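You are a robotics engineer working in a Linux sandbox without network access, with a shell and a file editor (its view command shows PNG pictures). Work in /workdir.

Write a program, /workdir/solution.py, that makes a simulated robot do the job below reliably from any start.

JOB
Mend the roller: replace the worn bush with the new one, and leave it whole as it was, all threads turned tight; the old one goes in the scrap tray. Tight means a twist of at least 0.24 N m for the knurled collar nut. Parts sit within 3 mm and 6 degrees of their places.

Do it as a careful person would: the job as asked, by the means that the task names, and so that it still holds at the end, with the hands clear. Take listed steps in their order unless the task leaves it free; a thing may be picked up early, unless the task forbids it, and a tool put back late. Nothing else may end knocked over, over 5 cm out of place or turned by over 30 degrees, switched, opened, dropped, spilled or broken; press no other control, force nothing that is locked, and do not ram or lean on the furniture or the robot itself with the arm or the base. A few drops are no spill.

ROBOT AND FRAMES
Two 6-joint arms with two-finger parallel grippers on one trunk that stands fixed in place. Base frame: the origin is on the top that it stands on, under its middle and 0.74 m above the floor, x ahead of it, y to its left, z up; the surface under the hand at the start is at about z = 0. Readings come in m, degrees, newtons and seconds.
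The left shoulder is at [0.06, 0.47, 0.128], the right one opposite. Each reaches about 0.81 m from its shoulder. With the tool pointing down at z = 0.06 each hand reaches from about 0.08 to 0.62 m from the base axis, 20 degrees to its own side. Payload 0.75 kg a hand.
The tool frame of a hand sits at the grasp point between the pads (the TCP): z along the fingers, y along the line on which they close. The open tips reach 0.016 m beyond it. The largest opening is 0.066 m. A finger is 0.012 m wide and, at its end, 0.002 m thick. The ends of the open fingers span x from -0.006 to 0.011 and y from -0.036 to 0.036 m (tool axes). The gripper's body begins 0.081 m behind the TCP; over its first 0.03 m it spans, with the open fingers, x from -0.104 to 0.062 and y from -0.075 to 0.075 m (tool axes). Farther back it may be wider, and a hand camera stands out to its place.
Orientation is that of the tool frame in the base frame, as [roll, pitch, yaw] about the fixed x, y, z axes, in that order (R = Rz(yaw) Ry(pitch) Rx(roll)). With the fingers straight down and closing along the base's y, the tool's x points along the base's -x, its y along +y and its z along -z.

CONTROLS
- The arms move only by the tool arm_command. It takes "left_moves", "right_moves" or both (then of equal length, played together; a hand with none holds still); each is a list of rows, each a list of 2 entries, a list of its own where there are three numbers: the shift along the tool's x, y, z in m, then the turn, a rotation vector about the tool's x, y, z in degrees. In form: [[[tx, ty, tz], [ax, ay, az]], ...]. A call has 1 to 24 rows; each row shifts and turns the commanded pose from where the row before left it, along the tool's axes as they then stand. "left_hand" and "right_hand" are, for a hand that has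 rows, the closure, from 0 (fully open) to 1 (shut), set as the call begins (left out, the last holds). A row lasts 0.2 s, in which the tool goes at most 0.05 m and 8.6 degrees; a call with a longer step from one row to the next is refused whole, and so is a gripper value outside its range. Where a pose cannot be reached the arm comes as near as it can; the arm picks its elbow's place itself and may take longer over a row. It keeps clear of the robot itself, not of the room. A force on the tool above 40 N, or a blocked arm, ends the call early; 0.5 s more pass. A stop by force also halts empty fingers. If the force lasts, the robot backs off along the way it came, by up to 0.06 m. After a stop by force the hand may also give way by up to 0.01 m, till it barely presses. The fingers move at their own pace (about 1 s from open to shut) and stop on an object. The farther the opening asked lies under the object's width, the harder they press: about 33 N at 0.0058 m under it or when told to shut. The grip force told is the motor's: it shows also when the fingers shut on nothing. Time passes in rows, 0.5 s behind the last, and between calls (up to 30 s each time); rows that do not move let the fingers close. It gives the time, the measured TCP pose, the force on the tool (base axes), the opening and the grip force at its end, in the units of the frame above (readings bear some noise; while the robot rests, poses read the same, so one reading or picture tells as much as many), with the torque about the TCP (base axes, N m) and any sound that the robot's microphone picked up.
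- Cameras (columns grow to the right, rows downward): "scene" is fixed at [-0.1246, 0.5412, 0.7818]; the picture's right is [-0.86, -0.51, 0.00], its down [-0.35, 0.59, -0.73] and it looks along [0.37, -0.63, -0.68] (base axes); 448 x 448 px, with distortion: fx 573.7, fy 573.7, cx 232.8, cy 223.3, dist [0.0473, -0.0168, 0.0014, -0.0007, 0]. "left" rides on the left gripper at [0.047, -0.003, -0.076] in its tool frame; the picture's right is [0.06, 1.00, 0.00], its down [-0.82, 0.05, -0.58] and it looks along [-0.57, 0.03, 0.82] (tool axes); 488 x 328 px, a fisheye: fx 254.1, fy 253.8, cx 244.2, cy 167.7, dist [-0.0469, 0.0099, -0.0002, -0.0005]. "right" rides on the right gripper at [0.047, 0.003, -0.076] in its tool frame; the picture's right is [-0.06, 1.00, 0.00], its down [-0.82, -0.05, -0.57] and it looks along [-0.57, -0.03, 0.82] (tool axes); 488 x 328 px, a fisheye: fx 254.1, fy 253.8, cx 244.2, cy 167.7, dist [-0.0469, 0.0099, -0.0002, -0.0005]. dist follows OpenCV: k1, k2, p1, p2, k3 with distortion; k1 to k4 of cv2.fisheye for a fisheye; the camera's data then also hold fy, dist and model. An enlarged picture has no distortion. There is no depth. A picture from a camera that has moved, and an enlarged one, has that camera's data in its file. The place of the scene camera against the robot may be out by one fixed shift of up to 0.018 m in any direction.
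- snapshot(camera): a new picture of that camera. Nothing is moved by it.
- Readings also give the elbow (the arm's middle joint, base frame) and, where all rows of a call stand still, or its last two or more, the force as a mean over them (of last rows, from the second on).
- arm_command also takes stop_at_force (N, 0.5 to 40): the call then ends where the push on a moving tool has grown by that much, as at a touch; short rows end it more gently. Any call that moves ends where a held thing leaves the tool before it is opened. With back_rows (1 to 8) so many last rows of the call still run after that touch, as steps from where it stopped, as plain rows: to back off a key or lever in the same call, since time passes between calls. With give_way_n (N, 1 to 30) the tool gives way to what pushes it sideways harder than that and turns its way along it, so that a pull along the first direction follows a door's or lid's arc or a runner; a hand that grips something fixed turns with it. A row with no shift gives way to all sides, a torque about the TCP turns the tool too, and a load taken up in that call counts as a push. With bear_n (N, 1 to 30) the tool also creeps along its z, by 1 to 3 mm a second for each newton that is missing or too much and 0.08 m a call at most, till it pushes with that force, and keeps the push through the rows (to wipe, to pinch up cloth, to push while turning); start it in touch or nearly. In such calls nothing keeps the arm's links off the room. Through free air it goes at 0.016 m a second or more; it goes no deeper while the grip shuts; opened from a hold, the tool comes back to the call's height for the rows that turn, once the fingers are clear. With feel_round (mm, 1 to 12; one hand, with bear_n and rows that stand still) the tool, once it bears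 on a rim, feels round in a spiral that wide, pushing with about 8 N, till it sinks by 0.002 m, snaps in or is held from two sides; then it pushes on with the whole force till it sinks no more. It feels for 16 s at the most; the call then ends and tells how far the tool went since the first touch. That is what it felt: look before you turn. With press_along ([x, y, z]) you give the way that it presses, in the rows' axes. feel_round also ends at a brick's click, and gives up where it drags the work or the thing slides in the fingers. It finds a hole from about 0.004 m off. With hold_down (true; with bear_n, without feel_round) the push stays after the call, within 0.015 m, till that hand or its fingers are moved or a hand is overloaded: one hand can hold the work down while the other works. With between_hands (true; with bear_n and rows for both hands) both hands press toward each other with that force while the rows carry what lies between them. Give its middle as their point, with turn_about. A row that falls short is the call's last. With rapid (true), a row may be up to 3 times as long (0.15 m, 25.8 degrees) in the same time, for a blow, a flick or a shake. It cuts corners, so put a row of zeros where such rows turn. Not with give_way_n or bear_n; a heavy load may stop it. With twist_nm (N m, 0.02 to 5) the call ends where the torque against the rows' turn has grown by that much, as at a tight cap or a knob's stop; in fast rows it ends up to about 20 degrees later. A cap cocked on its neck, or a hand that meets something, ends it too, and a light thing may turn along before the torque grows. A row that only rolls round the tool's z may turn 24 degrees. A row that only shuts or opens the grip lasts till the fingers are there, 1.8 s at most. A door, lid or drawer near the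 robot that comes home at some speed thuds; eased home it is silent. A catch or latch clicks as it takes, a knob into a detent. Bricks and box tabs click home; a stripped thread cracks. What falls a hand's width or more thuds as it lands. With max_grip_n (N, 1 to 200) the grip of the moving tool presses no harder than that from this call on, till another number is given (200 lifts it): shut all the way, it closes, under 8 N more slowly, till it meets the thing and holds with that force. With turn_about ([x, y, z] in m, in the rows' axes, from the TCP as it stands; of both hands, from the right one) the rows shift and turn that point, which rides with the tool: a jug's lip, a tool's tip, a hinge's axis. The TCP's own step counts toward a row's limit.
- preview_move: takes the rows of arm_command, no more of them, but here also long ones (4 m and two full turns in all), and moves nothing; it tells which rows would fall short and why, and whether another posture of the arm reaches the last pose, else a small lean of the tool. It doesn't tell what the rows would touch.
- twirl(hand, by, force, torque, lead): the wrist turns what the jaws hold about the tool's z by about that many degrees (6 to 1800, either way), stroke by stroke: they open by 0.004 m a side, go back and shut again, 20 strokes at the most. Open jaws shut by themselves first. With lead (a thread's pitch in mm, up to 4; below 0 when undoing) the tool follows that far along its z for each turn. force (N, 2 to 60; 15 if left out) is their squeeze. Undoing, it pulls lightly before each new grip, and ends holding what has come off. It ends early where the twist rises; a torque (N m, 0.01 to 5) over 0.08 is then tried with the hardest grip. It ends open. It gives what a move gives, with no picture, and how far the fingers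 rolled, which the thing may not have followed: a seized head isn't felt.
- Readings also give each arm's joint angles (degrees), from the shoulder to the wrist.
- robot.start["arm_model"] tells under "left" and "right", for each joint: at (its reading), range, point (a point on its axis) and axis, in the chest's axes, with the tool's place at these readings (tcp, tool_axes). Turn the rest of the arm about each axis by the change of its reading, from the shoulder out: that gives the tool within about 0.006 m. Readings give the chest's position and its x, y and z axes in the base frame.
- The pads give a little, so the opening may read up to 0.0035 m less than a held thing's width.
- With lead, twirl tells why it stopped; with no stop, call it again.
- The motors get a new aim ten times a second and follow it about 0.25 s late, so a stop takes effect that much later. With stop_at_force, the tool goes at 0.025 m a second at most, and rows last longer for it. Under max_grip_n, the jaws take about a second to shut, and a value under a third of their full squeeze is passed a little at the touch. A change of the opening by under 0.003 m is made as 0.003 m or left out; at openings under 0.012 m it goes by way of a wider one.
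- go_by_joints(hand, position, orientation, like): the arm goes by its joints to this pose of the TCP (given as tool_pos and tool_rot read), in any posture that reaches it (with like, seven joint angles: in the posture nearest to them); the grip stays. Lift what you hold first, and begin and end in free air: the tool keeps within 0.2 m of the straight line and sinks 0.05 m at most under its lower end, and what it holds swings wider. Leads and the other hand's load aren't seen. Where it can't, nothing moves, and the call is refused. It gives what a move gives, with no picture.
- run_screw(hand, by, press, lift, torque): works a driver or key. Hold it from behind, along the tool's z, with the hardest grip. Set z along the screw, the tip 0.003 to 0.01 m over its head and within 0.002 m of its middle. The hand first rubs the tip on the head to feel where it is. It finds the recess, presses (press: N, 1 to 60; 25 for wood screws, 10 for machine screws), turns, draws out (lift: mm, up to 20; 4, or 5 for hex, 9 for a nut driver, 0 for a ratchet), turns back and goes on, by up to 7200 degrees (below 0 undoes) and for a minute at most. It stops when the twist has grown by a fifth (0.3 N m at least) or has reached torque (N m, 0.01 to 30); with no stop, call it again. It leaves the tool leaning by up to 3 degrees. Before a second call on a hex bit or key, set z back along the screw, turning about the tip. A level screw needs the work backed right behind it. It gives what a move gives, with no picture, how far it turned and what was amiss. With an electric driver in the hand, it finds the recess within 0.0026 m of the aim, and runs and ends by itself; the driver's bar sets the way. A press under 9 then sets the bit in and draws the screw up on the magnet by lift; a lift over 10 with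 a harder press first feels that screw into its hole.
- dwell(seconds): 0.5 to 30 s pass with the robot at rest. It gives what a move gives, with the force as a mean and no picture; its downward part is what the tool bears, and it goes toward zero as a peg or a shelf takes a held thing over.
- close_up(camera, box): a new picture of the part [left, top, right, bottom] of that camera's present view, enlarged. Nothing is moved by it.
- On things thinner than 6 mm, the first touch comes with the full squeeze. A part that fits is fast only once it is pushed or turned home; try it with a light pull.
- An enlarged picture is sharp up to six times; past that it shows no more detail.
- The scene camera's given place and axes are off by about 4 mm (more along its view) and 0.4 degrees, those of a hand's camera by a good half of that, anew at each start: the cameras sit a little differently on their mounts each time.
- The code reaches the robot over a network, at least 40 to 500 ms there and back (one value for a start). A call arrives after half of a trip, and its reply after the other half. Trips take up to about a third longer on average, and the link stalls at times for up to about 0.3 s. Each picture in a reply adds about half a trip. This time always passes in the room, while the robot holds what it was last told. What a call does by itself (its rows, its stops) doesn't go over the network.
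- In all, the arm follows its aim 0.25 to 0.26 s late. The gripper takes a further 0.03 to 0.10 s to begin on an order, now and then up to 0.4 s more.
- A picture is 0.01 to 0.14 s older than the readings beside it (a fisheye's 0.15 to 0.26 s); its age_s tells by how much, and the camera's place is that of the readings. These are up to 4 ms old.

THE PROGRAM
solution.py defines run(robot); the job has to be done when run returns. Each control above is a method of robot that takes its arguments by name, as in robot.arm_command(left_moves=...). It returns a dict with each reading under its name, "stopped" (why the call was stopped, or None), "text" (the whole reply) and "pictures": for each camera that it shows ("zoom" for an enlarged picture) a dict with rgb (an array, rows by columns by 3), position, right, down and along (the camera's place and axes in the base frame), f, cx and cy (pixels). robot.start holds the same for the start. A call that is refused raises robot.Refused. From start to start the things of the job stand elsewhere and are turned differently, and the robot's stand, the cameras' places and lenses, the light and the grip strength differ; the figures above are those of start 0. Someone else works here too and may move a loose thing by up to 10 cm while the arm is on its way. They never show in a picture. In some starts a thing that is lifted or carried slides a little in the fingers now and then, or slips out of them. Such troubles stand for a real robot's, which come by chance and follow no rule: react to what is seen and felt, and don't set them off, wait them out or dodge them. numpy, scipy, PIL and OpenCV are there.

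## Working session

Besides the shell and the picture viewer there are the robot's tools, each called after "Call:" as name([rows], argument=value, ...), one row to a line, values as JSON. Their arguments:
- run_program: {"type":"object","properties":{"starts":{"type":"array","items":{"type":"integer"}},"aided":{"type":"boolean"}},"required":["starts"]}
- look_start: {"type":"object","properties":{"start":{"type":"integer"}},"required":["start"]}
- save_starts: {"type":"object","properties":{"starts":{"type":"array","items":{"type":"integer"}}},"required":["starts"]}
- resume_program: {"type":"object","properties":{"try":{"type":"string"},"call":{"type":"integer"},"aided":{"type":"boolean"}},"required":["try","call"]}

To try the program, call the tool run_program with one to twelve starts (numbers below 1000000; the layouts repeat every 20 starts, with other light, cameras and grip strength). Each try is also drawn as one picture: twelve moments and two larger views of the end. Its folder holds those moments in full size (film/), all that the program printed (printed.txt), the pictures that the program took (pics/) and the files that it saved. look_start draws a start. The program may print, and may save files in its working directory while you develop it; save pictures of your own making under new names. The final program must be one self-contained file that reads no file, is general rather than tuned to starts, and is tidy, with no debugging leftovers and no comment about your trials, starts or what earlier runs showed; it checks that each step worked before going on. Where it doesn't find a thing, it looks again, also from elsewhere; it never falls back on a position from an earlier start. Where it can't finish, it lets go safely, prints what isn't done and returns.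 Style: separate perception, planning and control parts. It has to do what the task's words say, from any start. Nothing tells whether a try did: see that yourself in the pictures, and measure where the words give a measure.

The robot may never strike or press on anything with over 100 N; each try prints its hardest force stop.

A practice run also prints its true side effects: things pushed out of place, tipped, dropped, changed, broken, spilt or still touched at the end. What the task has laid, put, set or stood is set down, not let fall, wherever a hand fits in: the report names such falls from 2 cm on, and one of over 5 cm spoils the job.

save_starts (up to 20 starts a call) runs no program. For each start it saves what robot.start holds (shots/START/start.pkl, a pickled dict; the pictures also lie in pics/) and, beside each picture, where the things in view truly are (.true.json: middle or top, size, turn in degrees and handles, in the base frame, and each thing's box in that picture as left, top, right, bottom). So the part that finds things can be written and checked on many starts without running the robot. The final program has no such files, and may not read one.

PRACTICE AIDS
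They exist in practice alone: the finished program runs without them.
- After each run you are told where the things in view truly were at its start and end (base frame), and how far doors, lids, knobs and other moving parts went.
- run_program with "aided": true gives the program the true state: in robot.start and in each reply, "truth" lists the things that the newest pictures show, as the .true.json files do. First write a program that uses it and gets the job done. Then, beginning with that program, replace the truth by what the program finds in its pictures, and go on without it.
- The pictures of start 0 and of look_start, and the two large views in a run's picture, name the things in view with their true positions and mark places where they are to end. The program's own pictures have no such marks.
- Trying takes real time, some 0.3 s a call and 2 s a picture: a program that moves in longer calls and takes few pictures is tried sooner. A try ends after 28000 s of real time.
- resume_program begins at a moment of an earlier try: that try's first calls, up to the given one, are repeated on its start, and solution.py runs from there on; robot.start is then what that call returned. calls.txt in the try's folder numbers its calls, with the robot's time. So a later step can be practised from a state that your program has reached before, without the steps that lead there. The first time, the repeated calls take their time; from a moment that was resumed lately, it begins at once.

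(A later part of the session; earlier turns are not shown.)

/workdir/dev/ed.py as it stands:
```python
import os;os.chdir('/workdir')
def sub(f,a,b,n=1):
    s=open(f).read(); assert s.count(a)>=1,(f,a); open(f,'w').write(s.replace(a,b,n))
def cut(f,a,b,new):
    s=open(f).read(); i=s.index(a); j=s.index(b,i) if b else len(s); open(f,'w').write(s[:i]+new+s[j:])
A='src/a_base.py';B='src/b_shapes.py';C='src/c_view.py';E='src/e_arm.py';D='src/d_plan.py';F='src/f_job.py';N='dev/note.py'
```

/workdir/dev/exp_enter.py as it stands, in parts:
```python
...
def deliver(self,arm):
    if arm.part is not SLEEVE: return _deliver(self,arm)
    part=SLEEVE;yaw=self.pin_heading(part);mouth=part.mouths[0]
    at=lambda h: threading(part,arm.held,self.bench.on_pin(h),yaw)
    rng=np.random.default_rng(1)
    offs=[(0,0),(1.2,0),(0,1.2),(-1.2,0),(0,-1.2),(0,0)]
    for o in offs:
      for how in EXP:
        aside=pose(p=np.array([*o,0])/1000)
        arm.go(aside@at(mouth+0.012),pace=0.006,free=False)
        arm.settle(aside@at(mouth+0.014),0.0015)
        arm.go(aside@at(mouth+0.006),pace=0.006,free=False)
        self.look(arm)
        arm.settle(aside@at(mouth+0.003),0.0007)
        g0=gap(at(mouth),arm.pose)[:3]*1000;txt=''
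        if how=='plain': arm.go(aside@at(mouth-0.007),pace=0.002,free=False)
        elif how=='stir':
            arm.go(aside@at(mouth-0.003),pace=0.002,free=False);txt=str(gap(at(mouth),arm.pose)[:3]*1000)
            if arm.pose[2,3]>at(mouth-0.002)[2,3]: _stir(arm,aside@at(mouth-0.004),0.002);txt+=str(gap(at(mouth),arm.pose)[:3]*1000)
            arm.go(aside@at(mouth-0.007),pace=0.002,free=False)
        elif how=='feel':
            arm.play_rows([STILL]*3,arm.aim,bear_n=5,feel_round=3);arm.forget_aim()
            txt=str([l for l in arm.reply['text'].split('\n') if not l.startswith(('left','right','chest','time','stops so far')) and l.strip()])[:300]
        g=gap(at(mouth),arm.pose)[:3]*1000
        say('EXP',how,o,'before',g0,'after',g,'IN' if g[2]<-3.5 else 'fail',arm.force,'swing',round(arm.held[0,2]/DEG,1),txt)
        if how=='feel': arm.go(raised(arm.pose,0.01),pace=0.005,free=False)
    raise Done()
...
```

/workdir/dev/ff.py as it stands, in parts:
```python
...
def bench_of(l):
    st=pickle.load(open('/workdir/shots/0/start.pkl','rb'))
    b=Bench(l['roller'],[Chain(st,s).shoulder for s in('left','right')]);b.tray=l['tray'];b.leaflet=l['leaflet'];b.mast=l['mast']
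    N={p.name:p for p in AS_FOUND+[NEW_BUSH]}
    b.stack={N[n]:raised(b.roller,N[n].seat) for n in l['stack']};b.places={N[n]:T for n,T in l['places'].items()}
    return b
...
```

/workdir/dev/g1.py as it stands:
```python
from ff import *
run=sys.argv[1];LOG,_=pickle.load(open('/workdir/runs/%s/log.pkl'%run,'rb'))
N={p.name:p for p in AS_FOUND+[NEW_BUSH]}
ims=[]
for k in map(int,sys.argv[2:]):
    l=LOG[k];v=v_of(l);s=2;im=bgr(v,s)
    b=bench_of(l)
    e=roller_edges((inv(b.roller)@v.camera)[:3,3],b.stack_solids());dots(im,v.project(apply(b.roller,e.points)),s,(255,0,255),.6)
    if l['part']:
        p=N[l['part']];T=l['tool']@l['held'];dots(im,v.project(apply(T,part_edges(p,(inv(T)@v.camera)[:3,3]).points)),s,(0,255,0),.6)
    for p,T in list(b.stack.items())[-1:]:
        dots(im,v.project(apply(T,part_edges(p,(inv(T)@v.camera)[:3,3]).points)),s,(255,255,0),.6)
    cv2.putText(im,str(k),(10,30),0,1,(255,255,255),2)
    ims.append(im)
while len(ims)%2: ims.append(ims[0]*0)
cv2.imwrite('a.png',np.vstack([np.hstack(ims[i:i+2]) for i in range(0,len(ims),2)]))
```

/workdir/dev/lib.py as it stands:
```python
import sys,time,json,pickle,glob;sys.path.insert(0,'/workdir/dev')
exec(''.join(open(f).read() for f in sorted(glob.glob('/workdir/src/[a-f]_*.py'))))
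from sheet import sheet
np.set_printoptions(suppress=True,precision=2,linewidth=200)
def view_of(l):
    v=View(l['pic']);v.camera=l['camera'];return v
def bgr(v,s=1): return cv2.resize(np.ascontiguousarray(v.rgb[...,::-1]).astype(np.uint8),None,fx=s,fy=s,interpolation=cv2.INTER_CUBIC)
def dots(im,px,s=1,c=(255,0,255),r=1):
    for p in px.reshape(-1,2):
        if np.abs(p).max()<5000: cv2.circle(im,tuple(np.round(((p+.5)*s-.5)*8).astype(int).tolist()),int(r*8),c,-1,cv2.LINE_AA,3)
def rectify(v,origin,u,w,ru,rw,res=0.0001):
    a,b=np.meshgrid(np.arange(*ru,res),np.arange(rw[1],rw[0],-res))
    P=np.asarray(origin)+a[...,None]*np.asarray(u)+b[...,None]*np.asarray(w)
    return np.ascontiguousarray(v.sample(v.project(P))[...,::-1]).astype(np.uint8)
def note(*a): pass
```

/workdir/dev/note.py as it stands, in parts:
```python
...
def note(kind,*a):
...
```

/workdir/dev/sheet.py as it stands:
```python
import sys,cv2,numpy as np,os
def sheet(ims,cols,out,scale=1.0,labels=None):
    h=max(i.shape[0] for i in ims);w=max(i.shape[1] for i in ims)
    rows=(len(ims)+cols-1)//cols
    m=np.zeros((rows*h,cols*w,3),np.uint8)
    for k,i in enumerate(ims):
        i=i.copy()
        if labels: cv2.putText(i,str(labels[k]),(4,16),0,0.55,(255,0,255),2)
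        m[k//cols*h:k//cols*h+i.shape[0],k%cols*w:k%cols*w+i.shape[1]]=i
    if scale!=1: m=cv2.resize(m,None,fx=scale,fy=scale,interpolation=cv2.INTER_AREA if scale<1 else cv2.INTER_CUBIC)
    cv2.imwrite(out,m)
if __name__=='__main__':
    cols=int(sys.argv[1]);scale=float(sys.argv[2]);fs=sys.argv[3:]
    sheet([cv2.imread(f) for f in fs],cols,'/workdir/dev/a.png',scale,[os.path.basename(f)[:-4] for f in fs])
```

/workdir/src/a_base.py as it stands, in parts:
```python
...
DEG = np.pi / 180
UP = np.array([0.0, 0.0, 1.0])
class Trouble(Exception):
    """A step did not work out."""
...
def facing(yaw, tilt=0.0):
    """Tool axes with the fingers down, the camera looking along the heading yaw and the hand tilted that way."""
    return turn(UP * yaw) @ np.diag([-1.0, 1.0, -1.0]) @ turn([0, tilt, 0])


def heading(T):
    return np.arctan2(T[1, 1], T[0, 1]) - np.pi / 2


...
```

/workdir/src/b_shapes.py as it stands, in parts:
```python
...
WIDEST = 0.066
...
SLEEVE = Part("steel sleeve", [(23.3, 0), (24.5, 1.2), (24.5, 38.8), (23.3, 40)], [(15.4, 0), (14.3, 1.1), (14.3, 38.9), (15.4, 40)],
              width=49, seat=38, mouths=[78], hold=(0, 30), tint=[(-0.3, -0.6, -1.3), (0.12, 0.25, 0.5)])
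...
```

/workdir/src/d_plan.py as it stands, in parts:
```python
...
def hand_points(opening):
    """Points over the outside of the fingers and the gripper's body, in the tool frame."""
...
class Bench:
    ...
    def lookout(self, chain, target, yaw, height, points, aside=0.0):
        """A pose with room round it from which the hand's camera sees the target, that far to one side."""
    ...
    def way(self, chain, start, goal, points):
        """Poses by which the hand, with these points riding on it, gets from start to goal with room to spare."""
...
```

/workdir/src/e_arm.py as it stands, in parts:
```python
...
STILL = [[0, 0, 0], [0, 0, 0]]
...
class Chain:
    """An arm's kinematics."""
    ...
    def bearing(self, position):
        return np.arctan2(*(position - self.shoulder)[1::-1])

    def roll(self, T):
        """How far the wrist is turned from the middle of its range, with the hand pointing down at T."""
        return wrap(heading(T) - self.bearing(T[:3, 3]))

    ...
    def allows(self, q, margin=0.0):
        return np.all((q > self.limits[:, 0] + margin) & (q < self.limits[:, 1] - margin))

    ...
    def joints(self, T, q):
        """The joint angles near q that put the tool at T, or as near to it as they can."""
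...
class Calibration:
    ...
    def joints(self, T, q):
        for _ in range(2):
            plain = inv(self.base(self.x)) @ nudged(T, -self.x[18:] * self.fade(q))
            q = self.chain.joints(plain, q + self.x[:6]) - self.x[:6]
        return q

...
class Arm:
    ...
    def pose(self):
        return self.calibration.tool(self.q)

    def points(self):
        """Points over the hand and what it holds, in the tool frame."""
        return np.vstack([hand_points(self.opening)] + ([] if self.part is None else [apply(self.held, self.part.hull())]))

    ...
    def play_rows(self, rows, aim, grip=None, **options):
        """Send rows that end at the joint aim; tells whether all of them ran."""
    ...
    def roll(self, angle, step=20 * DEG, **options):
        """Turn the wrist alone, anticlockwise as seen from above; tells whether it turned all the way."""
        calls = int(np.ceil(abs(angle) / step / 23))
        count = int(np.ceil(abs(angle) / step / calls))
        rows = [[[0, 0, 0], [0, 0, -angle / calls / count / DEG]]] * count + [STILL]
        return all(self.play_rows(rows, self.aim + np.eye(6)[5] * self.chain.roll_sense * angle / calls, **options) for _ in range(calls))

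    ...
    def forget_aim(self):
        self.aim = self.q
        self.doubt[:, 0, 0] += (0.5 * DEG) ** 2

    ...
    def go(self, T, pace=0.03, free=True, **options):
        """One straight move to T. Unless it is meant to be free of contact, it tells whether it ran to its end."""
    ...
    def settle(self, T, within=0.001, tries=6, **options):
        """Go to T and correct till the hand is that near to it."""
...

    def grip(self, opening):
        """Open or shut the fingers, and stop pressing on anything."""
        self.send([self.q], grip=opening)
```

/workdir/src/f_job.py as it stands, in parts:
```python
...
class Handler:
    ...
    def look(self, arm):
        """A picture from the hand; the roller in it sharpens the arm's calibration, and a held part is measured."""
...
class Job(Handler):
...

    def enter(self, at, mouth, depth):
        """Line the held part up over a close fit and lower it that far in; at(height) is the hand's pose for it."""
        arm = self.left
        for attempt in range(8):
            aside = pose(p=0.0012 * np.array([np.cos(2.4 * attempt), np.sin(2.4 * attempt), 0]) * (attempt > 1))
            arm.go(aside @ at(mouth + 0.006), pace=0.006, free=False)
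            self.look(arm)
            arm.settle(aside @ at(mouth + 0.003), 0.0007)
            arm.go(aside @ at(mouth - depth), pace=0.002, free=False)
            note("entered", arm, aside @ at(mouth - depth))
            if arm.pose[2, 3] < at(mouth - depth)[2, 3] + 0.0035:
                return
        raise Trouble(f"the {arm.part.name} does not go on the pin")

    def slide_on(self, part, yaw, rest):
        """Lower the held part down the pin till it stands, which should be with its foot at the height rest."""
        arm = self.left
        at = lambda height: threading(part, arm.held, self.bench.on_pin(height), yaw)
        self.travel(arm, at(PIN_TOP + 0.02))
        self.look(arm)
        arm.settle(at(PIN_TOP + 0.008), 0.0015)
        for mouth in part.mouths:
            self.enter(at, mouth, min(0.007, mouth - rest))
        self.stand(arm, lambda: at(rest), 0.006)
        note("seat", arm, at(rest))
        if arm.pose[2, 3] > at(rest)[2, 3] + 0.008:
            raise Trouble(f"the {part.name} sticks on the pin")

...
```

Call:
run_program(starts=[5,11,3], aided=true)

```text
start 5: the program ran to its end; ended at 677 s after 320 calls; force stops 0; side effects: br roller is still touched; picture: runs/028_start5/film.png
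truly, at the start (base frame, m): new bush middle [0.141, 0.07, 0.022], turned 142.0 degrees; steel sleeve middle [0.29, 0.15, 0.058], turned -90.0 degrees; thrust collar middle [0.29, 0.15, 0.084], turned -90.0 degrees; knurled collar nut middle [0.29, 0.15, 0.097], turned -90.0 degrees; grease nipple cap middle [0.29, 0.15, 0.113], turned -90.0 degrees; scrap tray top [0.31, -0.2, 0.004], turned -93.0 degrees; scrap tray middle [0.31, -0.2, 0.018], turned -93.0 degrees; roller leaflet middle [0.526, 0.053, 0.133], turned -90.0 degrees
truly, at the end (base frame, m): new bush middle [0.141, 0.07, 0.022], turned 142.0 degrees; steel sleeve middle [0.289, 0.15, 0.091], turned -83.0 degrees; thrust collar middle [0.067, 0.261, 0.005], turned -90.0 degrees; knurled collar nut middle [0.087, 0.141, 0.008], turned 104.0 degrees; grease nipple cap middle [0.136, 0.21, 0.008], turned -90.0 degrees; worn bush middle [0.29, 0.15, 0.056], turned -89.0 degrees; scrap tray top [0.31, -0.2, 0.004], turned -93.0 degrees; roller leaflet middle [0.526, 0.053, 0.133], turned -90.0 degrees; scrap tray middle [0.31, -0.2, 0.018], turned -93.0 degrees
FAILED Done()
cpu 17 pics 46

start 11: the program ran to its end; ended at 571 s after 291 calls; force stops 0; side effects: br roller is still touched; picture: runs/028_start11/film.png
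truly, at the start (base frame, m): new bush middle [0.194, -0.011, 0.022], turned -125.0 degrees; steel sleeve middle [0.29, 0.15, 0.058], turned -90.0 degrees; thrust collar middle [0.29, 0.15, 0.084], turned -90.0 degrees; knurled collar nut middle [0.29, 0.15, 0.097], turned -90.0 degrees; grease nipple cap middle [0.29, 0.15, 0.113], turned -90.0 degrees; scrap tray top [0.31, -0.2, 0.004], turned -93.0 degrees; scrap tray middle [0.31, -0.2, 0.018], turned -93.0 degrees; roller leaflet middle [0.56, 0.204, 0.133], turned -90.0 degrees
truly, at the end (base frame, m): new bush middle [0.194, -0.011, 0.022], turned -125.0 degrees; steel sleeve middle [0.29, 0.15, 0.091], turned -84.0 degrees; thrust collar middle [0.06, 0.175, 0.005], turned -90.0 degrees; knurled collar nut middle [0.14, 0.125, 0.008], turned 104.0 degrees; grease nipple cap middle [0.138, 0.215, 0.008], turned -90.0 degrees; worn bush middle [0.29, 0.15, 0.056], turned -87.0 degrees; scrap tray top [0.31, -0.2, 0.004], turned -93.0 degrees; roller leaflet middle [0.56, 0.204, 0.133], turned -90.0 degrees; scrap tray middle [0.31, -0.2, 0.018], turned -93.0 degrees
FAILED Done()
cpu 17 pics 46

start 3: the program ran to its end; ended at 676 s after 314 calls; force stops 0; side effects: br roller is still touched; picture: runs/028_start3/film.png
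truly, at the start (base frame, m): new bush middle [0.321, -0.043, 0.022], turned 41.0 degrees; steel sleeve middle [0.24, 0.1, 0.058], turned -90.0 degrees; thrust collar middle [0.24, 0.1, 0.084], turned -90.0 degrees; knurled collar nut middle [0.24, 0.1, 0.097], turned -90.0 degrees; grease nipple cap middle [0.24, 0.1, 0.113], turned -90.0 degrees; scrap tray top [0.222, -0.172, 0.004], turned 178.0 degrees; scrap tray middle [0.222, -0.172, 0.018], turned 178.0 degrees; roller leaflet middle [0.508, 0.067, 0.133], turned -91.0 degrees
truly, at the end (base frame, m): new bush middle [0.321, -0.043, 0.022], turned 41.0 degrees; steel sleeve middle [0.241, 0.099, 0.099], turned -83.0 degrees; thrust collar middle [0.005, 0.193, 0.005], turned -90.0 degrees; knurled collar nut middle [0.085, 0.251, 0.008], turned -111.0 degrees; grease nipple cap middle [0.084, 0.161, 0.008], turned -91.0 degrees; worn bush middle [0.24, 0.1, 0.056], turned -87.0 degrees; scrap tray top [0.222, -0.172, 0.004], turned 178.0 degrees; roller leaflet middle [0.508, 0.067, 0.133], turned -91.0 degrees; scrap tray middle [0.222, -0.172, 0.018], turned 178.0 degrees
FAILED Done()
cpu 17 pics 45
```

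```bash
cd /workdir; for s in 5 11 3; do echo $s; grep ^EXP runs/028_start$s/notes.txt | cut -c1-200; done
```

```text
5
EXP plain (0, 0) before [-0.2  0.1  1.4] after [-0.2 -0.9 -5.5] IN [ 0.8 -2.3 -2.3] swing -0.2 
EXP stir (0, 0) before [-0.1 -0.2  3. ] after [-0.2 -1.1 -5.2] IN [-0.2 -1.  -2.7] swing 6.3 [ 0.2 -1.1  0.3][-0.4 -1.  -3.8]
EXP plain (1.2, 0) before [ 1.2 -0.1  2.6] after [ 1.3 -1.7  0.5] fail [-0.3  1.8 12. ] swing 13.5 
EXP stir (1.2, 0) before [1.9 0.8 2.2] after [ 2.  -0.9  0.3] fail [0.  3.3 9.7] swing 14.4 [ 2.2 -0.4  0.3][ 2.  -0.8  0.5]
EXP plain (0, 1.2) before [0.1 0.3 2.9] after [-0.3  0.3 -6.3] IN [ 1.1 -0.3 -2.9] swing 14.8 
EXP stir (0, 1.2) before [-0.4  0.8  4.6] after [ 0.3  1.3 -6.5] IN [ 1.2 -0.2 -4.1] swing 17.3 [ 0.4  0.4 -1.4][ 0.3  1.5 -3.4]
EXP plain (-1.2, 0) before [-0.8  0.2  2.5] after [-2.2 -0.9 -0.4] fail [-1.3  4.4  8.3] swing 17.4 
EXP stir (-1.2, 0) before [-1.5 -0.1  2.7] after [-0.9 -0.7 -0. ] fail [-0.8  4.2  8.6] swing 19.7 [-0.3 -1.   0.4][-0.9 -0.6  0.2]
EXP plain (0, -1.2) before [ 1.  -1.2  1.9] after [ 0.4 -2.2  0.1] fail [0.5 2.8 6.8] swing 20.4 
EXP stir (0, -1.2) before [ 0.1 -1.1  2.9] after [ 0.3 -2.6  0.3] fail [-1.7  3.3  6.3] swing 20.9 [ 0.4 -2.1  0.3][ 0.2 -2.6  0.3]
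EXP plain (0, 0) before [ 0.1 -0.   2.7] after [-0.9 -1.1 -0.8] fail [-2.   3.9  6.7] swing 20.9 
EXP stir (0, 0) before [0.2 0.1 2.7] after [-0.  -0.1 -7.3] IN [ 1.5 -0.9 -2.5] swing 23.2 [-0.5 -0.6 -0.1][-0.4 -0.1 -4.7]
11
EXP plain (0, 0) before [-0.1  0.5  2.7] after [ 0.6 -0.9 -0.1] fail [-1.2  2.5  6.3] swing 0.1 
EXP stir (0, 0) before [0.3 0.4 2.9] after [-0.7 -0.2 -6.4] IN [-0.8  0.5 -4.6] swing 0.2 [-0.2  0.4 -2.6]
EXP plain (1.2, 0) before [1.3 0.2 2.8] after [ 1.3 -0.4  0.5] fail [-2.7  3.  10.5] swing 0.2 
EXP stir (1.2, 0) before [1.8 0.3 3.2] after [ 2.3 -1.1  0.3] fail [0.7 1.3 8.8] swing 0.2 [ 1.9 -0.3  0.6][ 2.1 -1.   0.8]
EXP plain (0, 1.2) before [0.3 1.  3.2] after [ 1.3  1.8 -4.4] IN [-0.5  0.7  0.8] swing 0.4 
EXP stir (0, 1.2) before [-0.2  1.2  2.7] after [1.4 0.6 0.8] fail [-1.6  0.9  8.7] swing -9.5 [0.3 0.3 0.7][1.3 0.7 1. ]
EXP plain (-1.2, 0) before [-1.2  0.2  3.5] after [-0.7 -1.6  0.4] fail [-1.4 -0.2  6.2] swing -9.7 
EXP stir (-1.2, 0) before [-1.4  0.2  3.2] after [-0.6 -0.6 -6.8] IN [ 0.  -1.3 -2.7] swing -7.6 [-1.5 -0.5  0.4][-0.6 -0.4 -4.7]
EXP plain (0, -1.2) before [-0.6 -0.8  1.3] after [-1.5 -2.  -1.8] fail [-3.2 -0.8  7.9] swing -4.9 
EXP stir (0, -1.2) before [ 0.4 -1.3  3. ] after [ 1.7 -2.3  0.8] fail [0.9 1.3 9.7] swing 5.1 [ 0.7 -1.5  0.7][ 1.7 -2.1  0.7]
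EXP plain (0, 0) before [-0.1 -0.2  3.2] after [ 0.6 -0.5  0.7] fail [-1.3  2.1 13.7] swing 5.2 
EXP stir (0, 0) before [-0.  -0.   2.9] after [-0.   0.  -6.7] IN [ 1.9 -1.7 -3. ] swing 5.3 [-0.5  0.3 -2.6]
3
EXP plain (0, 0) before [ 0.2 -0.8  3. ] after [-1.2 -0.3 -7. ] IN [ 1.6 -2.2 -1.8] swing -0.0 
EXP stir (0, 0) before [-0.5  0.1  3. ] after [ 0.2 -2.4  0.2] fail [-0.6  0.4  9.5] swing 5.7 [-0.2 -2.   0. ][-0.2 -2.   0.2]
EXP plain (1.2, 0) before [ 1.5 -0.   2.8] after [ 1.  -0.1  0. ] fail [-1.8  2.8 11.5] swing 8.3 
EXP stir (1.2, 0) before [1.3 0.  2.9] after [ 0.6 -0.  -7.4] IN [-0.5  0.2 -3.5] swing 8.1 [ 0.3  0.1 -3.3]
EXP plain (0, 1.2) before [-0.5  1.   1.9] after [-0.1  0.4 -6.1] IN [-0.7  0.3 -3.8] swing 8.0 
EXP stir (0, 1.2) before [0.7 1.8 1.5] after [ 0.   1.3 -6.4] IN [ 0.4 -0.3 -4.2] swing 10.4 [ 0.7  0.9 -0. ][ 0.4  1.2 -3.5]
EXP plain (-1.2, 0) before [-1.5 -0.   2.6] after [-1.  -1.1 -0.1] fail [1.2 0.9 7.5] swing 10.2 
EXP stir (-1.2, 0) before [-2.   0.   2.8] after [-0.7 -0.3 -7.5] IN [ 0.5 -2.1 -2.8] swing 10.8 [-1.9 -2.2 -0.2][-0.2 -0.8 -2.1]
EXP plain (0, -1.2) before [ 0.3 -0.6  3. ] after [-1.4 -1.8 -1.7] fail [0.9 1.  6.1] swing 15.6 
EXP stir (0, -1.2) before [-0.  -1.1  3.1] after [ 0.5 -2.7  0.4] fail [0.2 1.1 6.3] swing 23.1 [ 0.3 -1.2  0.3][ 0.6 -2.5  0.4]
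EXP plain (0, 0) before [0.8 0.1 3.2] after [-0.7  0.5 -8.5] IN [ 1.7 -0.9 -2.2] swing 23.0 
EXP stir (0, 0) before [0.2 0.1 3.2] after [ 1.3 -1.1  0.3] fail [0.1 2.1 3.1] swing 22.8 [ 0.3 -1.4  0.1][ 1.3 -0.5  0.3]
```

```bash
cd /workdir; sed -i 's/_stir(arm,aside@at(mouth-0.004),0.002)/_stir(arm,aside@at(mouth-0.003),0.004,3)/' dev/exp_enter.py
cat src/[a-f]_*.py dev/note.py dev/exp_enter.py > solution.py; echo "EXP=['feel','stir']" >> solution.py; python3 -c "import solution"
```

```text
(no output)
```

Call:
run_program(starts=[5,11,3], aided=true)

```text
start 5: the program ran to its end; ended at 724 s after 303 calls; force stops 0; side effects: br roller is still touched; picture: runs/029_start5/film.png
truly, at the start (base frame, m): new bush middle [0.141, 0.07, 0.022], turned 142.0 degrees; steel sleeve middle [0.29, 0.15, 0.058], turned -90.0 degrees; thrust collar middle [0.29, 0.15, 0.084], turned -90.0 degrees; knurled collar nut middle [0.29, 0.15, 0.097], turned -90.0 degrees; grease nipple cap middle [0.29, 0.15, 0.113], turned -90.0 degrees; scrap tray top [0.31, -0.2, 0.004], turned -93.0 degrees; scrap tray middle [0.31, -0.2, 0.018], turned -93.0 degrees; roller leaflet middle [0.526, 0.053, 0.133], turned -90.0 degrees
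truly, at the end (base frame, m): new bush middle [0.141, 0.07, 0.022], turned 142.0 degrees; steel sleeve middle [0.289, 0.149, 0.091], turned -84.0 degrees; thrust collar middle [0.067, 0.26, 0.005], turned -90.0 degrees; knurled collar nut middle [0.085, 0.14, 0.008], turned 104.0 degrees; grease nipple cap middle [0.134, 0.21, 0.008], turned -66.0 degrees; worn bush middle [0.29, 0.15, 0.056], turned -89.0 degrees; scrap tray top [0.31, -0.2, 0.004], turned -93.0 degrees; roller leaflet middle [0.526, 0.053, 0.133], turned -90.0 degrees; scrap tray middle [0.31, -0.2, 0.018], turned -93.0 degrees
FAILED Done()
cpu 18 pics 46

start 11: the program ran to its end; ended at 717 s after 318 calls; force stops 0; side effects: br roller is still touched; picture: runs/029_start11/film.png
truly, at the start (base frame, m): new bush middle [0.194, -0.011, 0.022], turned -125.0 degrees; steel sleeve middle [0.29, 0.15, 0.058], turned -90.0 degrees; thrust collar middle [0.29, 0.15, 0.084], turned -90.0 degrees; knurled collar nut middle [0.29, 0.15, 0.097], turned -90.0 degrees; grease nipple cap middle [0.29, 0.15, 0.113], turned -90.0 degrees; scrap tray top [0.31, -0.2, 0.004], turned -93.0 degrees; scrap tray middle [0.31, -0.2, 0.018], turned -93.0 degrees; roller leaflet middle [0.56, 0.204, 0.133], turned -90.0 degrees
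truly, at the end (base frame, m): new bush middle [0.194, -0.011, 0.022], turned -125.0 degrees; steel sleeve middle [0.29, 0.15, 0.09], turned -84.0 degrees; thrust collar middle [0.07, 0.255, 0.005], turned -90.0 degrees; knurled collar nut middle [0.138, 0.114, 0.008], turned 105.0 degrees; grease nipple cap middle [0.139, 0.205, 0.008], turned -90.0 degrees; worn bush middle [0.29, 0.15, 0.056], turned -85.0 degrees; scrap tray top [0.31, -0.2, 0.004], turned -93.0 degrees; roller leaflet middle [0.56, 0.204, 0.133], turned -90.0 degrees; scrap tray middle [0.31, -0.2, 0.018], turned -93.0 degrees
FAILED Done()
cpu 18 pics 46

start 3: the program ran to its end; ended at 769 s after 323 calls; force stops 0; side effects: br roller is still touched; picture: runs/029_start3/film.png
truly, at the start (base frame, m): new bush middle [0.321, -0.043, 0.022], turned 41.0 degrees; steel sleeve middle [0.24, 0.1, 0.058], turned -90.0 degrees; thrust collar middle [0.24, 0.1, 0.084], turned -90.0 degrees; knurled collar nut middle [0.24, 0.1, 0.097], turned -90.0 degrees; grease nipple cap middle [0.24, 0.1, 0.113], turned -90.0 degrees; scrap tray top [0.222, -0.172, 0.004], turned 178.0 degrees; scrap tray middle [0.222, -0.172, 0.018], turned 178.0 degrees; roller leaflet middle [0.508, 0.067, 0.133], turned -91.0 degrees
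truly, at the end (base frame, m): new bush middle [0.321, -0.043, 0.022], turned 41.0 degrees; steel sleeve middle [0.24, 0.099, 0.091], turned -85.0 degrees; thrust collar middle [0.004, 0.203, 0.005], turned -90.0 degrees; knurled collar nut middle [0.085, 0.253, 0.008], turned 127.0 degrees; grease nipple cap middle [0.083, 0.161, 0.008], turned -90.0 degrees; worn bush middle [0.24, 0.1, 0.056], turned -88.0 degrees; scrap tray top [0.222, -0.172, 0.004], turned 178.0 degrees; roller leaflet middle [0.508, 0.067, 0.133], turned -91.0 degrees; scrap tray middle [0.222, -0.172, 0.018], turned 178.0 degrees
FAILED Done()
cpu 19 pics 46
```

```bash
cd /workdir; for s in 5 11 3; do echo $s; grep ^EXP runs/029_start$s/notes.txt | cut -c1-420; done
```

```text
5
EXP feel (0, 0) before [ 0.2 -0.3  3. ] after [ -0.2  -0.2 -40.1] IN [ 0.7 -1.3  1.5] swing -0.0 ['the left tool went since the first touch: [-0.0005, 0.0007, -0.0406]', 'stopped in row 3 (left hand): it sank and bears again, or is held from two sides; the commanded pose is now the measured one']
EXP stir (0, 0) before [0.4 0.2 4. ] after [ 0.8 -1.3  0.3] fail [ 1.  -1.6  9.6] swing 0.4 [ 0.4 -0.1  0.7][ 0.7 -1.3  0.6]
EXP feel (1.2, 0) before [ 0.7 -0.1  2.9] after [  0.1   0.2 -39.6] IN [ 1.7 -0.8  2.2] swing 0.8 ['the left tool went since the first touch: [-0.0013, 0.0005, -0.0402]', 'stopped in row 3 (left hand): it sank and bears again, or is held from two sides; the commanded pose is now the measured one']
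EXP stir (1.2, 0) before [1.6 0.  2.9] after [-0.7 -0.2 -6.3] IN [-2.   2.  -4.8] swing 0.7 [ 1.4 -0.4  0.5][ 0.2 -0.8 -3.1]
EXP feel (0, 1.2) before [0.3 0.8 2.9] after [ -0.1   0.4 -39.7] IN [ 1.2 -0.9  2.9] swing 4.9 ['the left tool went since the first touch: [-0.0011, 0.0003, -0.0404]', 'stopped in row 3 (left hand): it sank and bears again, or is held from two sides; the commanded pose is now the measured one']
EXP stir (0, 1.2) before [0.5 1.  3. ] after [ 0.1  1.5 -5.6] IN [ 2.4 -2.6 -3.1] swing 4.8 [0.5 0.8 0.5][ 0.5  1.1 -3.4]
EXP feel (-1.2, 0) before [-1.1  0.3  3.1] after [  0.9  -0.  -19.7] IN [ 0.4  0.  -3.8] swing 2.9 ['the left tool went since the first touch: [0.0005, 0.0013, -0.0205]', 'stopped in row 3 (left hand): it sank and bears again, or is held from two sides; the commanded pose is now the measured one']
EXP stir (-1.2, 0) before [-1.6  0.1  2.7] after [-0.4  0.6 -6.6] IN [ 1.5 -0.7 -3.3] swing 4.6 [-1.1 -0.4  0.3][-0.3  0.9 -2.4]
EXP feel (0, -1.2) before [ 0.5 -1.1  2.8] after [  1.3   0.3 -40.1] IN [-0.1  0.6  3.4] swing 5.2 ['the left tool went since the first touch: [0.0003, 0.0026, -0.0405]', 'stopped in row 3 (left hand): it sank and bears again, or is held from two sides; the commanded pose is now the measured one']
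EXP stir (0, -1.2) before [ 0.2 -0.9  3.4] after [-0.3 -0.5 -5.9] IN [ 1.1 -0.8 -3.3] swing 6.4 [-0.4 -1.7  0.2][ 0.  -0.1 -2.8]
EXP feel (0, 0) before [0.6 0.1 3.1] after [  1.2   0.6 -22.9] IN [ 1.4 -0.9 -3. ] swing 8.8 ['the left tool went since the first touch: [-0.0002, 0.0012, -0.0235]', 'stopped in row 3 (left hand): it sank and bears again, or is held from two sides; the commanded pose is now the measured one']
EXP stir (0, 0) before [-0.5  0.4  3. ] after [-0.3 -0.7 -7. ] IN [ 0.5 -1.6 -2.1] swing 6.6 [-0.1 -0.3  0.2][-0.2 -0.8 -4. ]
11
EXP feel (0, 0) before [ 0.4 -0.   2.8] after [ -0.5   1.1 -20.9] IN [ 0.1 -1.2 -1.6] swing 0.0 ['the left tool went since the first touch: [-0.0015, 0.0014, -0.0218]', 'stopped in row 3 (left hand): it sank and bears again, or is held from two sides; the commanded pose is now the measured one']
EXP stir (0, 0) before [-0.1  0.1  3.1] after [-0.1 -0.4 -7.9] IN [ 1.4 -2.8 -2.4] swing -1.5 [-0.4 -0.4  0.5][-0.1 -0.5 -3.8]
EXP feel (1.2, 0) before [0.8 0.3 2.9] after [ -0.    0.6 -23.8] IN [ 0.6 -0.7 -2.4] swing -1.2 ['the left tool went since the first touch: [-0.0013, 0.0012, -0.0245]', 'stopped in row 3 (left hand): it sank and bears again, or is held from two sides; the commanded pose is now the measured one']
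EXP stir (1.2, 0) before [ 1.1 -0.3  3.1] after [ 0.2 -0.3 -7.6] IN [-1.4 -0.7 -3.9] swing -1.7 [0.8 0.  1. ][ 0.2 -0.2 -2.8]
EXP feel (0, 1.2) before [-0.   1.1  2.8] after [ -1.    1.  -17.7] IN [-0.1 -1.7 -1.6] swing 0.7 ['the left tool went since the first touch: [-0.0011, 0.0, -0.0186]', 'stopped in row 3 (left hand): it sank and bears again, or is held from two sides; the commanded pose is now the measured one']
EXP stir (0, 1.2) before [0.1 1.4 3.1] after [-0.3  0.7 -7. ] IN [-0.7 -0.7 -3.6] swing -0.8 [-0.3  1.1  0.7][-0.3  0.6 -3.9]
EXP feel (-1.2, 0) before [-0.3 -0.3  2.7] after [  0.6   0.3 -40.1] IN [-0.2 -1.3  1.5] swing -1.2 ['the left tool went since the first touch: [0.0007, 0.0004, -0.0405]', 'stopped in row 3 (left hand): it sank and bears again, or is held from two sides; the commanded pose is now the measured one']
EXP stir (-1.2, 0) before [-1.  -0.   2.9] after [-0.8  0.5 -7.2] IN [ 0.4 -1.4 -4.3] swing -0.1 [-1.8 -0.7  0.3][-0.8  0.6 -3.3]
EXP feel (0, -1.2) before [-0.6 -1.6  3. ] after [ -0.2  -0.5 -16.1] IN [ 0.4  0.3 -0.7] swing 1.9 ['the left tool went since the first touch: [0.0, 0.0017, -0.0171]', 'stopped in row 3 (left hand): it sank and bears again, or is held from two sides; the commanded pose is now the measured one']
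EXP stir (0, -1.2) before [ 0.1 -0.9  3.2] after [-0.  -0.7 -7.8] IN [ 0.4 -0.6 -3.6] swing 4.4 [ 0.7 -2.2  0.7][ 0.1 -1.  -3.7]
EXP feel (0, 0) before [-0.3 -0.5  3.2] after [  0.1  -0.1 -39.7] IN [ 0.6 -1.2  2.3] swing 4.6 ['the left tool went since the first touch: [-0.0002, 0.0013, -0.0403]', 'stopped in row 3 (left hand): it sank and bears again, or is held from two sides; the commanded pose is now the measured one']
EXP stir (0, 0) before [-0.2 -0.   2.2] after [-0.1  0.2 -7.5] IN [-0.2 -0.5 -3.4] swing 4.5 [ 0.3 -0.4  0.8][ 0.2 -0.1 -2.2]
3
EXP feel (0, 0) before [ 0.4 -1.2  4.2] after [ -0.3   1.1 -40.4] IN [ 0.5 -1.9  7.1] swing -0.1 ['the left tool went since the first touch: [-0.0018, 0.0046, -0.0409]', 'stopped in row 3 (left hand): it sank and bears again, or is held from two sides; the commanded pose is now the measured one']
EXP stir (0, 0) before [-0.2  0.3  2.9] after [-0.5 -0.3 -6.7] IN [ 0.5 -1.1 -3.1] swing 0.2 [-0.5 -0.2  0.4][ 0.1 -0.2 -4.2]
EXP feel (1.2, 0) before [1.2 0.  3.5] after [ -0.2   1.3 -39.7] IN [ 1.3 -0.8  0. ] swing 1.6 ['the left tool went since the first touch: [-0.0021, 0.0023, -0.0402]', 'stopped in row 3 (left hand): it sank and bears again, or is held from two sides; the commanded pose is now the measured one']
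EXP stir (1.2, 0) before [ 1.4 -1.   4.1] after [ 0.1  0.6 -7.8] IN [-2.   1.2 -4.9] swing 2.0 [ 0.8 -1.1  0.4][ 0.2  0.7 -4.4]
EXP feel (0, 1.2) before [-0.3  1.4  3.5] after [  0.5   0.2 -11.8] IN [-0.8  0.1 -2. ] swing 4.1 ['the left tool went since the first touch: [-0.0009, 0.0009, -0.0121]', 'stopped in row 3 (left hand): it sank and bears again, or is held from two sides; the commanded pose is now the measured one']
EXP stir (0, 1.2) before [0.2 1.  3.3] after [ 0.3  1.1 -5.7] IN [-0.3 -0.9 -2.8] swing 5.7 [ 0.1  1.2 -4.4]
EXP feel (-1.2, 0) before [-1.4 -0.   3.3] after [  0.6  -0.4 -40.5] IN [-2.3  1.1 -1.5] swing 5.6 ['the left tool went since the first touch: [0.001, 0.0009, -0.0408]', 'stopped in row 3 (left hand): it sank and bears again, or is held from two sides; the commanded pose is now the measured one']
EXP stir (-1.2, 0) before [-0.9  0.1  2.6] after [-0.5 -0.5 -5.8] IN [ 0.9 -0.6 -4.6] swing 6.0 [-1.1 -1.3 -0.5][-0.3 -0.8 -4. ]
EXP feel (0, -1.2) before [ 0.4 -0.8  2.9] after [  0.9   0.1 -40.6] IN [-0.8  1.9 -0.8] swing 7.6 ['the left tool went since the first touch: [-0.0005, 0.0027, -0.0407]', 'stopped in row 3 (left hand): it sank and bears again, or is held from two sides; the commanded pose is now the measured one']
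EXP stir (0, -1.2) before [ 0.5 -1.2  3.8] after [-0.1 -0.5 -8.1] IN [-0.2  1.7 -4.5] swing 8.8 [-0.3 -1.8 -0.2][ 0.1 -0.5 -4.2]
EXP feel (0, 0) before [-0.4  0.3  3.1] after [  0.3  -0.5 -33.5] IN [-0.6  2.5 -2.8] swing 8.8 ['the left tool went since the first touch: [0.0006, 0.0012, -0.0336]', 'stopped in row 3 (left hand): it sank and bears again, or is held from two sides; the commanded pose is now the measured one']
EXP stir (0, 0) before [-0.1  0.5  1.8] after [ 0.4 -0.4 -7.8] IN [ 1.1 -1.9 -2.2] swing 8.7 [-0.3  0.1 -3.1]
```

```bash
cd /workdir; python3 - <<'E'
exec(open('/workdir/dev/ed.py').read())
cut(F,"    def enter(self","    def slide_on",'''    def enter(self, at, mouth, depth):
        """Line the held part up over a close fit and lower it that far in; at(height) is the hand's pose for it.

        A part that has stopped on the rim is felt in, and so is the sleeve, which has hardly any lead-in.
        """
        arm = self.left
        is_in = lambda: arm.pose[2, 3] < at(mouth - depth)[2, 3] + 0.0035
        for attempt in range(5):
            if is_in():
                return
            arm.go(at(mouth + 0.006), pace=0.006, free=False)
            self.look(arm)
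            arm.settle(at(mouth + 0.003), 0.0007)
            if attempt or arm.part is SLEEVE:
                arm.feel_in()
            else:
                arm.go(at(mouth - depth), pace=0.002, free=False)
            note("entered", arm, at(mouth - depth))
        if not is_in():
            raise Trouble(f"the {arm.part.name} does not go on the pin")

''')
sub(E,"    def grip(self, opening):",'''    def feel_in(self):
        """Bear straight down with the held part and feel round till it sinks in."""
        self.play_rows([STILL] * 3, self.aim, bear_n=5, feel_round=3, press_along=(-UP @ self.pose[:3, :3]).tolist())
        self.forget_aim()

    def grip(self, opening):''')
E
cd dev; python3 g1.py 027_start9 55 58
```

```text
(no output)
```

View /workdir/dev/a.png

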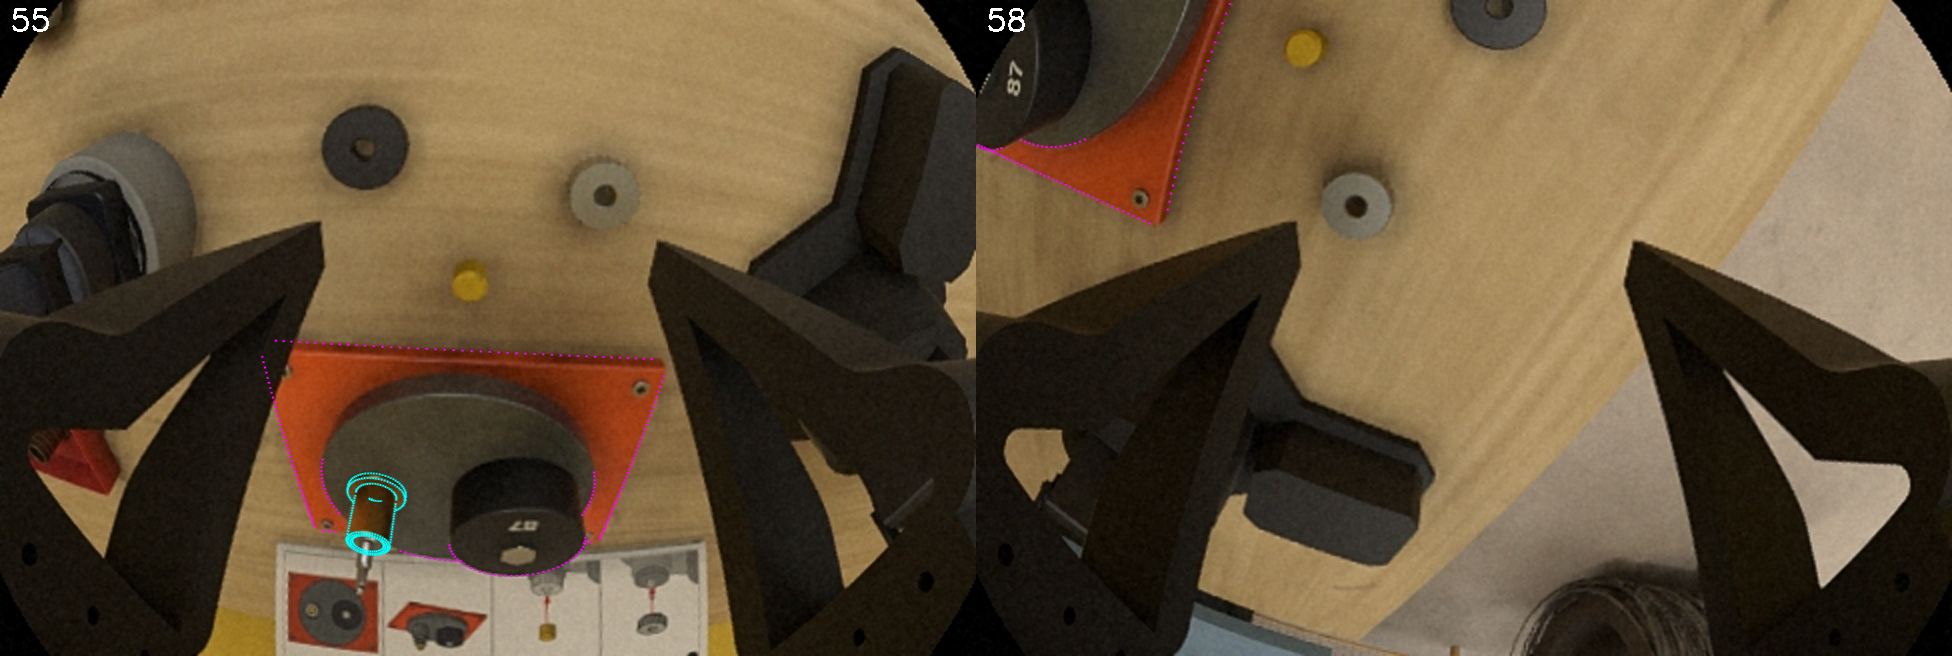

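```bash
cd /workdir/dev; python3 - <<'E'
from lib import *
st=pickle.load(open('/workdir/shots/0/start.pkl','rb'))
for s in('left','right'):
    c=Chain(st,s);print(np.degrees(c.limits).T,np.degrees(c.at),c.axes[0],c.shoulder,c.points[0],c.span)
E
```

```text
[[-175. -104.    2. -175. -105. -175.]
 [ 175.   70.  178.  175.  126.  175.]] [ 37.    -6.41  80.89  -0.01 106.02  36.96] [ 0.  0. -1.] [0.06 0.47 0.13] [0.06 0.47 0.08] 0.5808884283144821
[[-175. -104.    2. -175. -105. -175.]
 [ 175.   70.  178.  175.  126.  175.]] [ 61.09  24.    48.03   0.13 108.67  61.01] [0. 0. 1.] [ 0.06 -0.47  0.13] [ 0.06 -0.47  0.08] 0.5809356888912451
```

```bash
cd /workdir/dev; python3 - <<'E'
from ff import *
st=pickle.load(open('/workdir/shots/0/start.pkl','rb'))
c=Chain(st,'left')
for z in (0.02,0.06,0.12,0.2,0.3,0.35):
    out=[]
    for r in (0.1,0.14,0.17,0.2,0.3,0.45,0.52):
        T=pose(facing(0),[0.06+r,0.47,z]);q=c.joints(T,np.array([0,20,90,0,70,0])*DEG)
        out.append('%s%s'%(np.round(q[[1,2,4]]/DEG).astype(int),'' if c.allows(q) else 'X'))
    print(z,*out)
LOG,_=pickle.load(open('/workdir/runs/027_start9/log.pkl','rb'));l=LOG[58];b=bench_of(l)
near=np.array([-.07,.55,.02])
for yaw in (100,0):
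    T=b.lookout(c,near,c.bearing(near)+yaw*DEG,.12,hand_points(WIDEST));print(T[:3,3],heading(T)/DEG,c.roll(T)/DEG,c.bearing(T[:3,3])/DEG)
    print([(S[:3,3],c.bearing(S[:3,3])/DEG,c.roll(S)/DEG) for S in b.way(c,l['tool'],T,hand_points(WIDEST))])
E
```

```text
0.02 [-38 165  53] [-26 159  47] [-19 154  45] [-13 149  45] [  4 129  47] [27 93 60] [40 70 70]
0.06 [-46 160  67] [-34 154  60] [-27 150  57] [-20 145  55] [ -1 126  56] [24 90 67] [37 67 76]
0.12 [-51 149  82] [-41 145  76] [-33 141  72] [-27 137  70] [ -7 119  68] [20 84 77] [35 59 86]
0.2 [-51 134  97] [-43 131  92] [-36 127  89] [-30 124  87] [-11 107  83] [18 71 91] [ 37  40 103]
0.3 [-46 112 114] [-39 109 110] [-34 106 107] [-28 103 105] [-10  87 103] [ 24  42 114] [ 50  -2 132]X
0.35 [-42 100 122] [-35  97 118] [-30  94 116] [-25  90 115] [ -7  74 113] [ 35  12 133]X [ 45   0 135]X
[-0.13  0.57  0.12] -111.58784084625267 97.18399526636433 151.228163887383
[(array([-0.13,  0.57,  0.12]), np.float64(151.228163887383), np.float64(97.18399526636433))]
[-0.05  0.64  0.12] -211.58784084625265 26.22180802260598 122.19035113114138
[(array([-0.04,  0.21,  0.17]), np.float64(-110.29963457005925), np.float64(-135.5204712153228)), (array([-0.05,  0.64,  0.17]), np.float64(122.19035113114138), np.float64(26.22180802260598)), (array([-0.05,  0.64,  0.12]), np.float64(122.19035113114138), np.float64(26.22180802260598))]
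```

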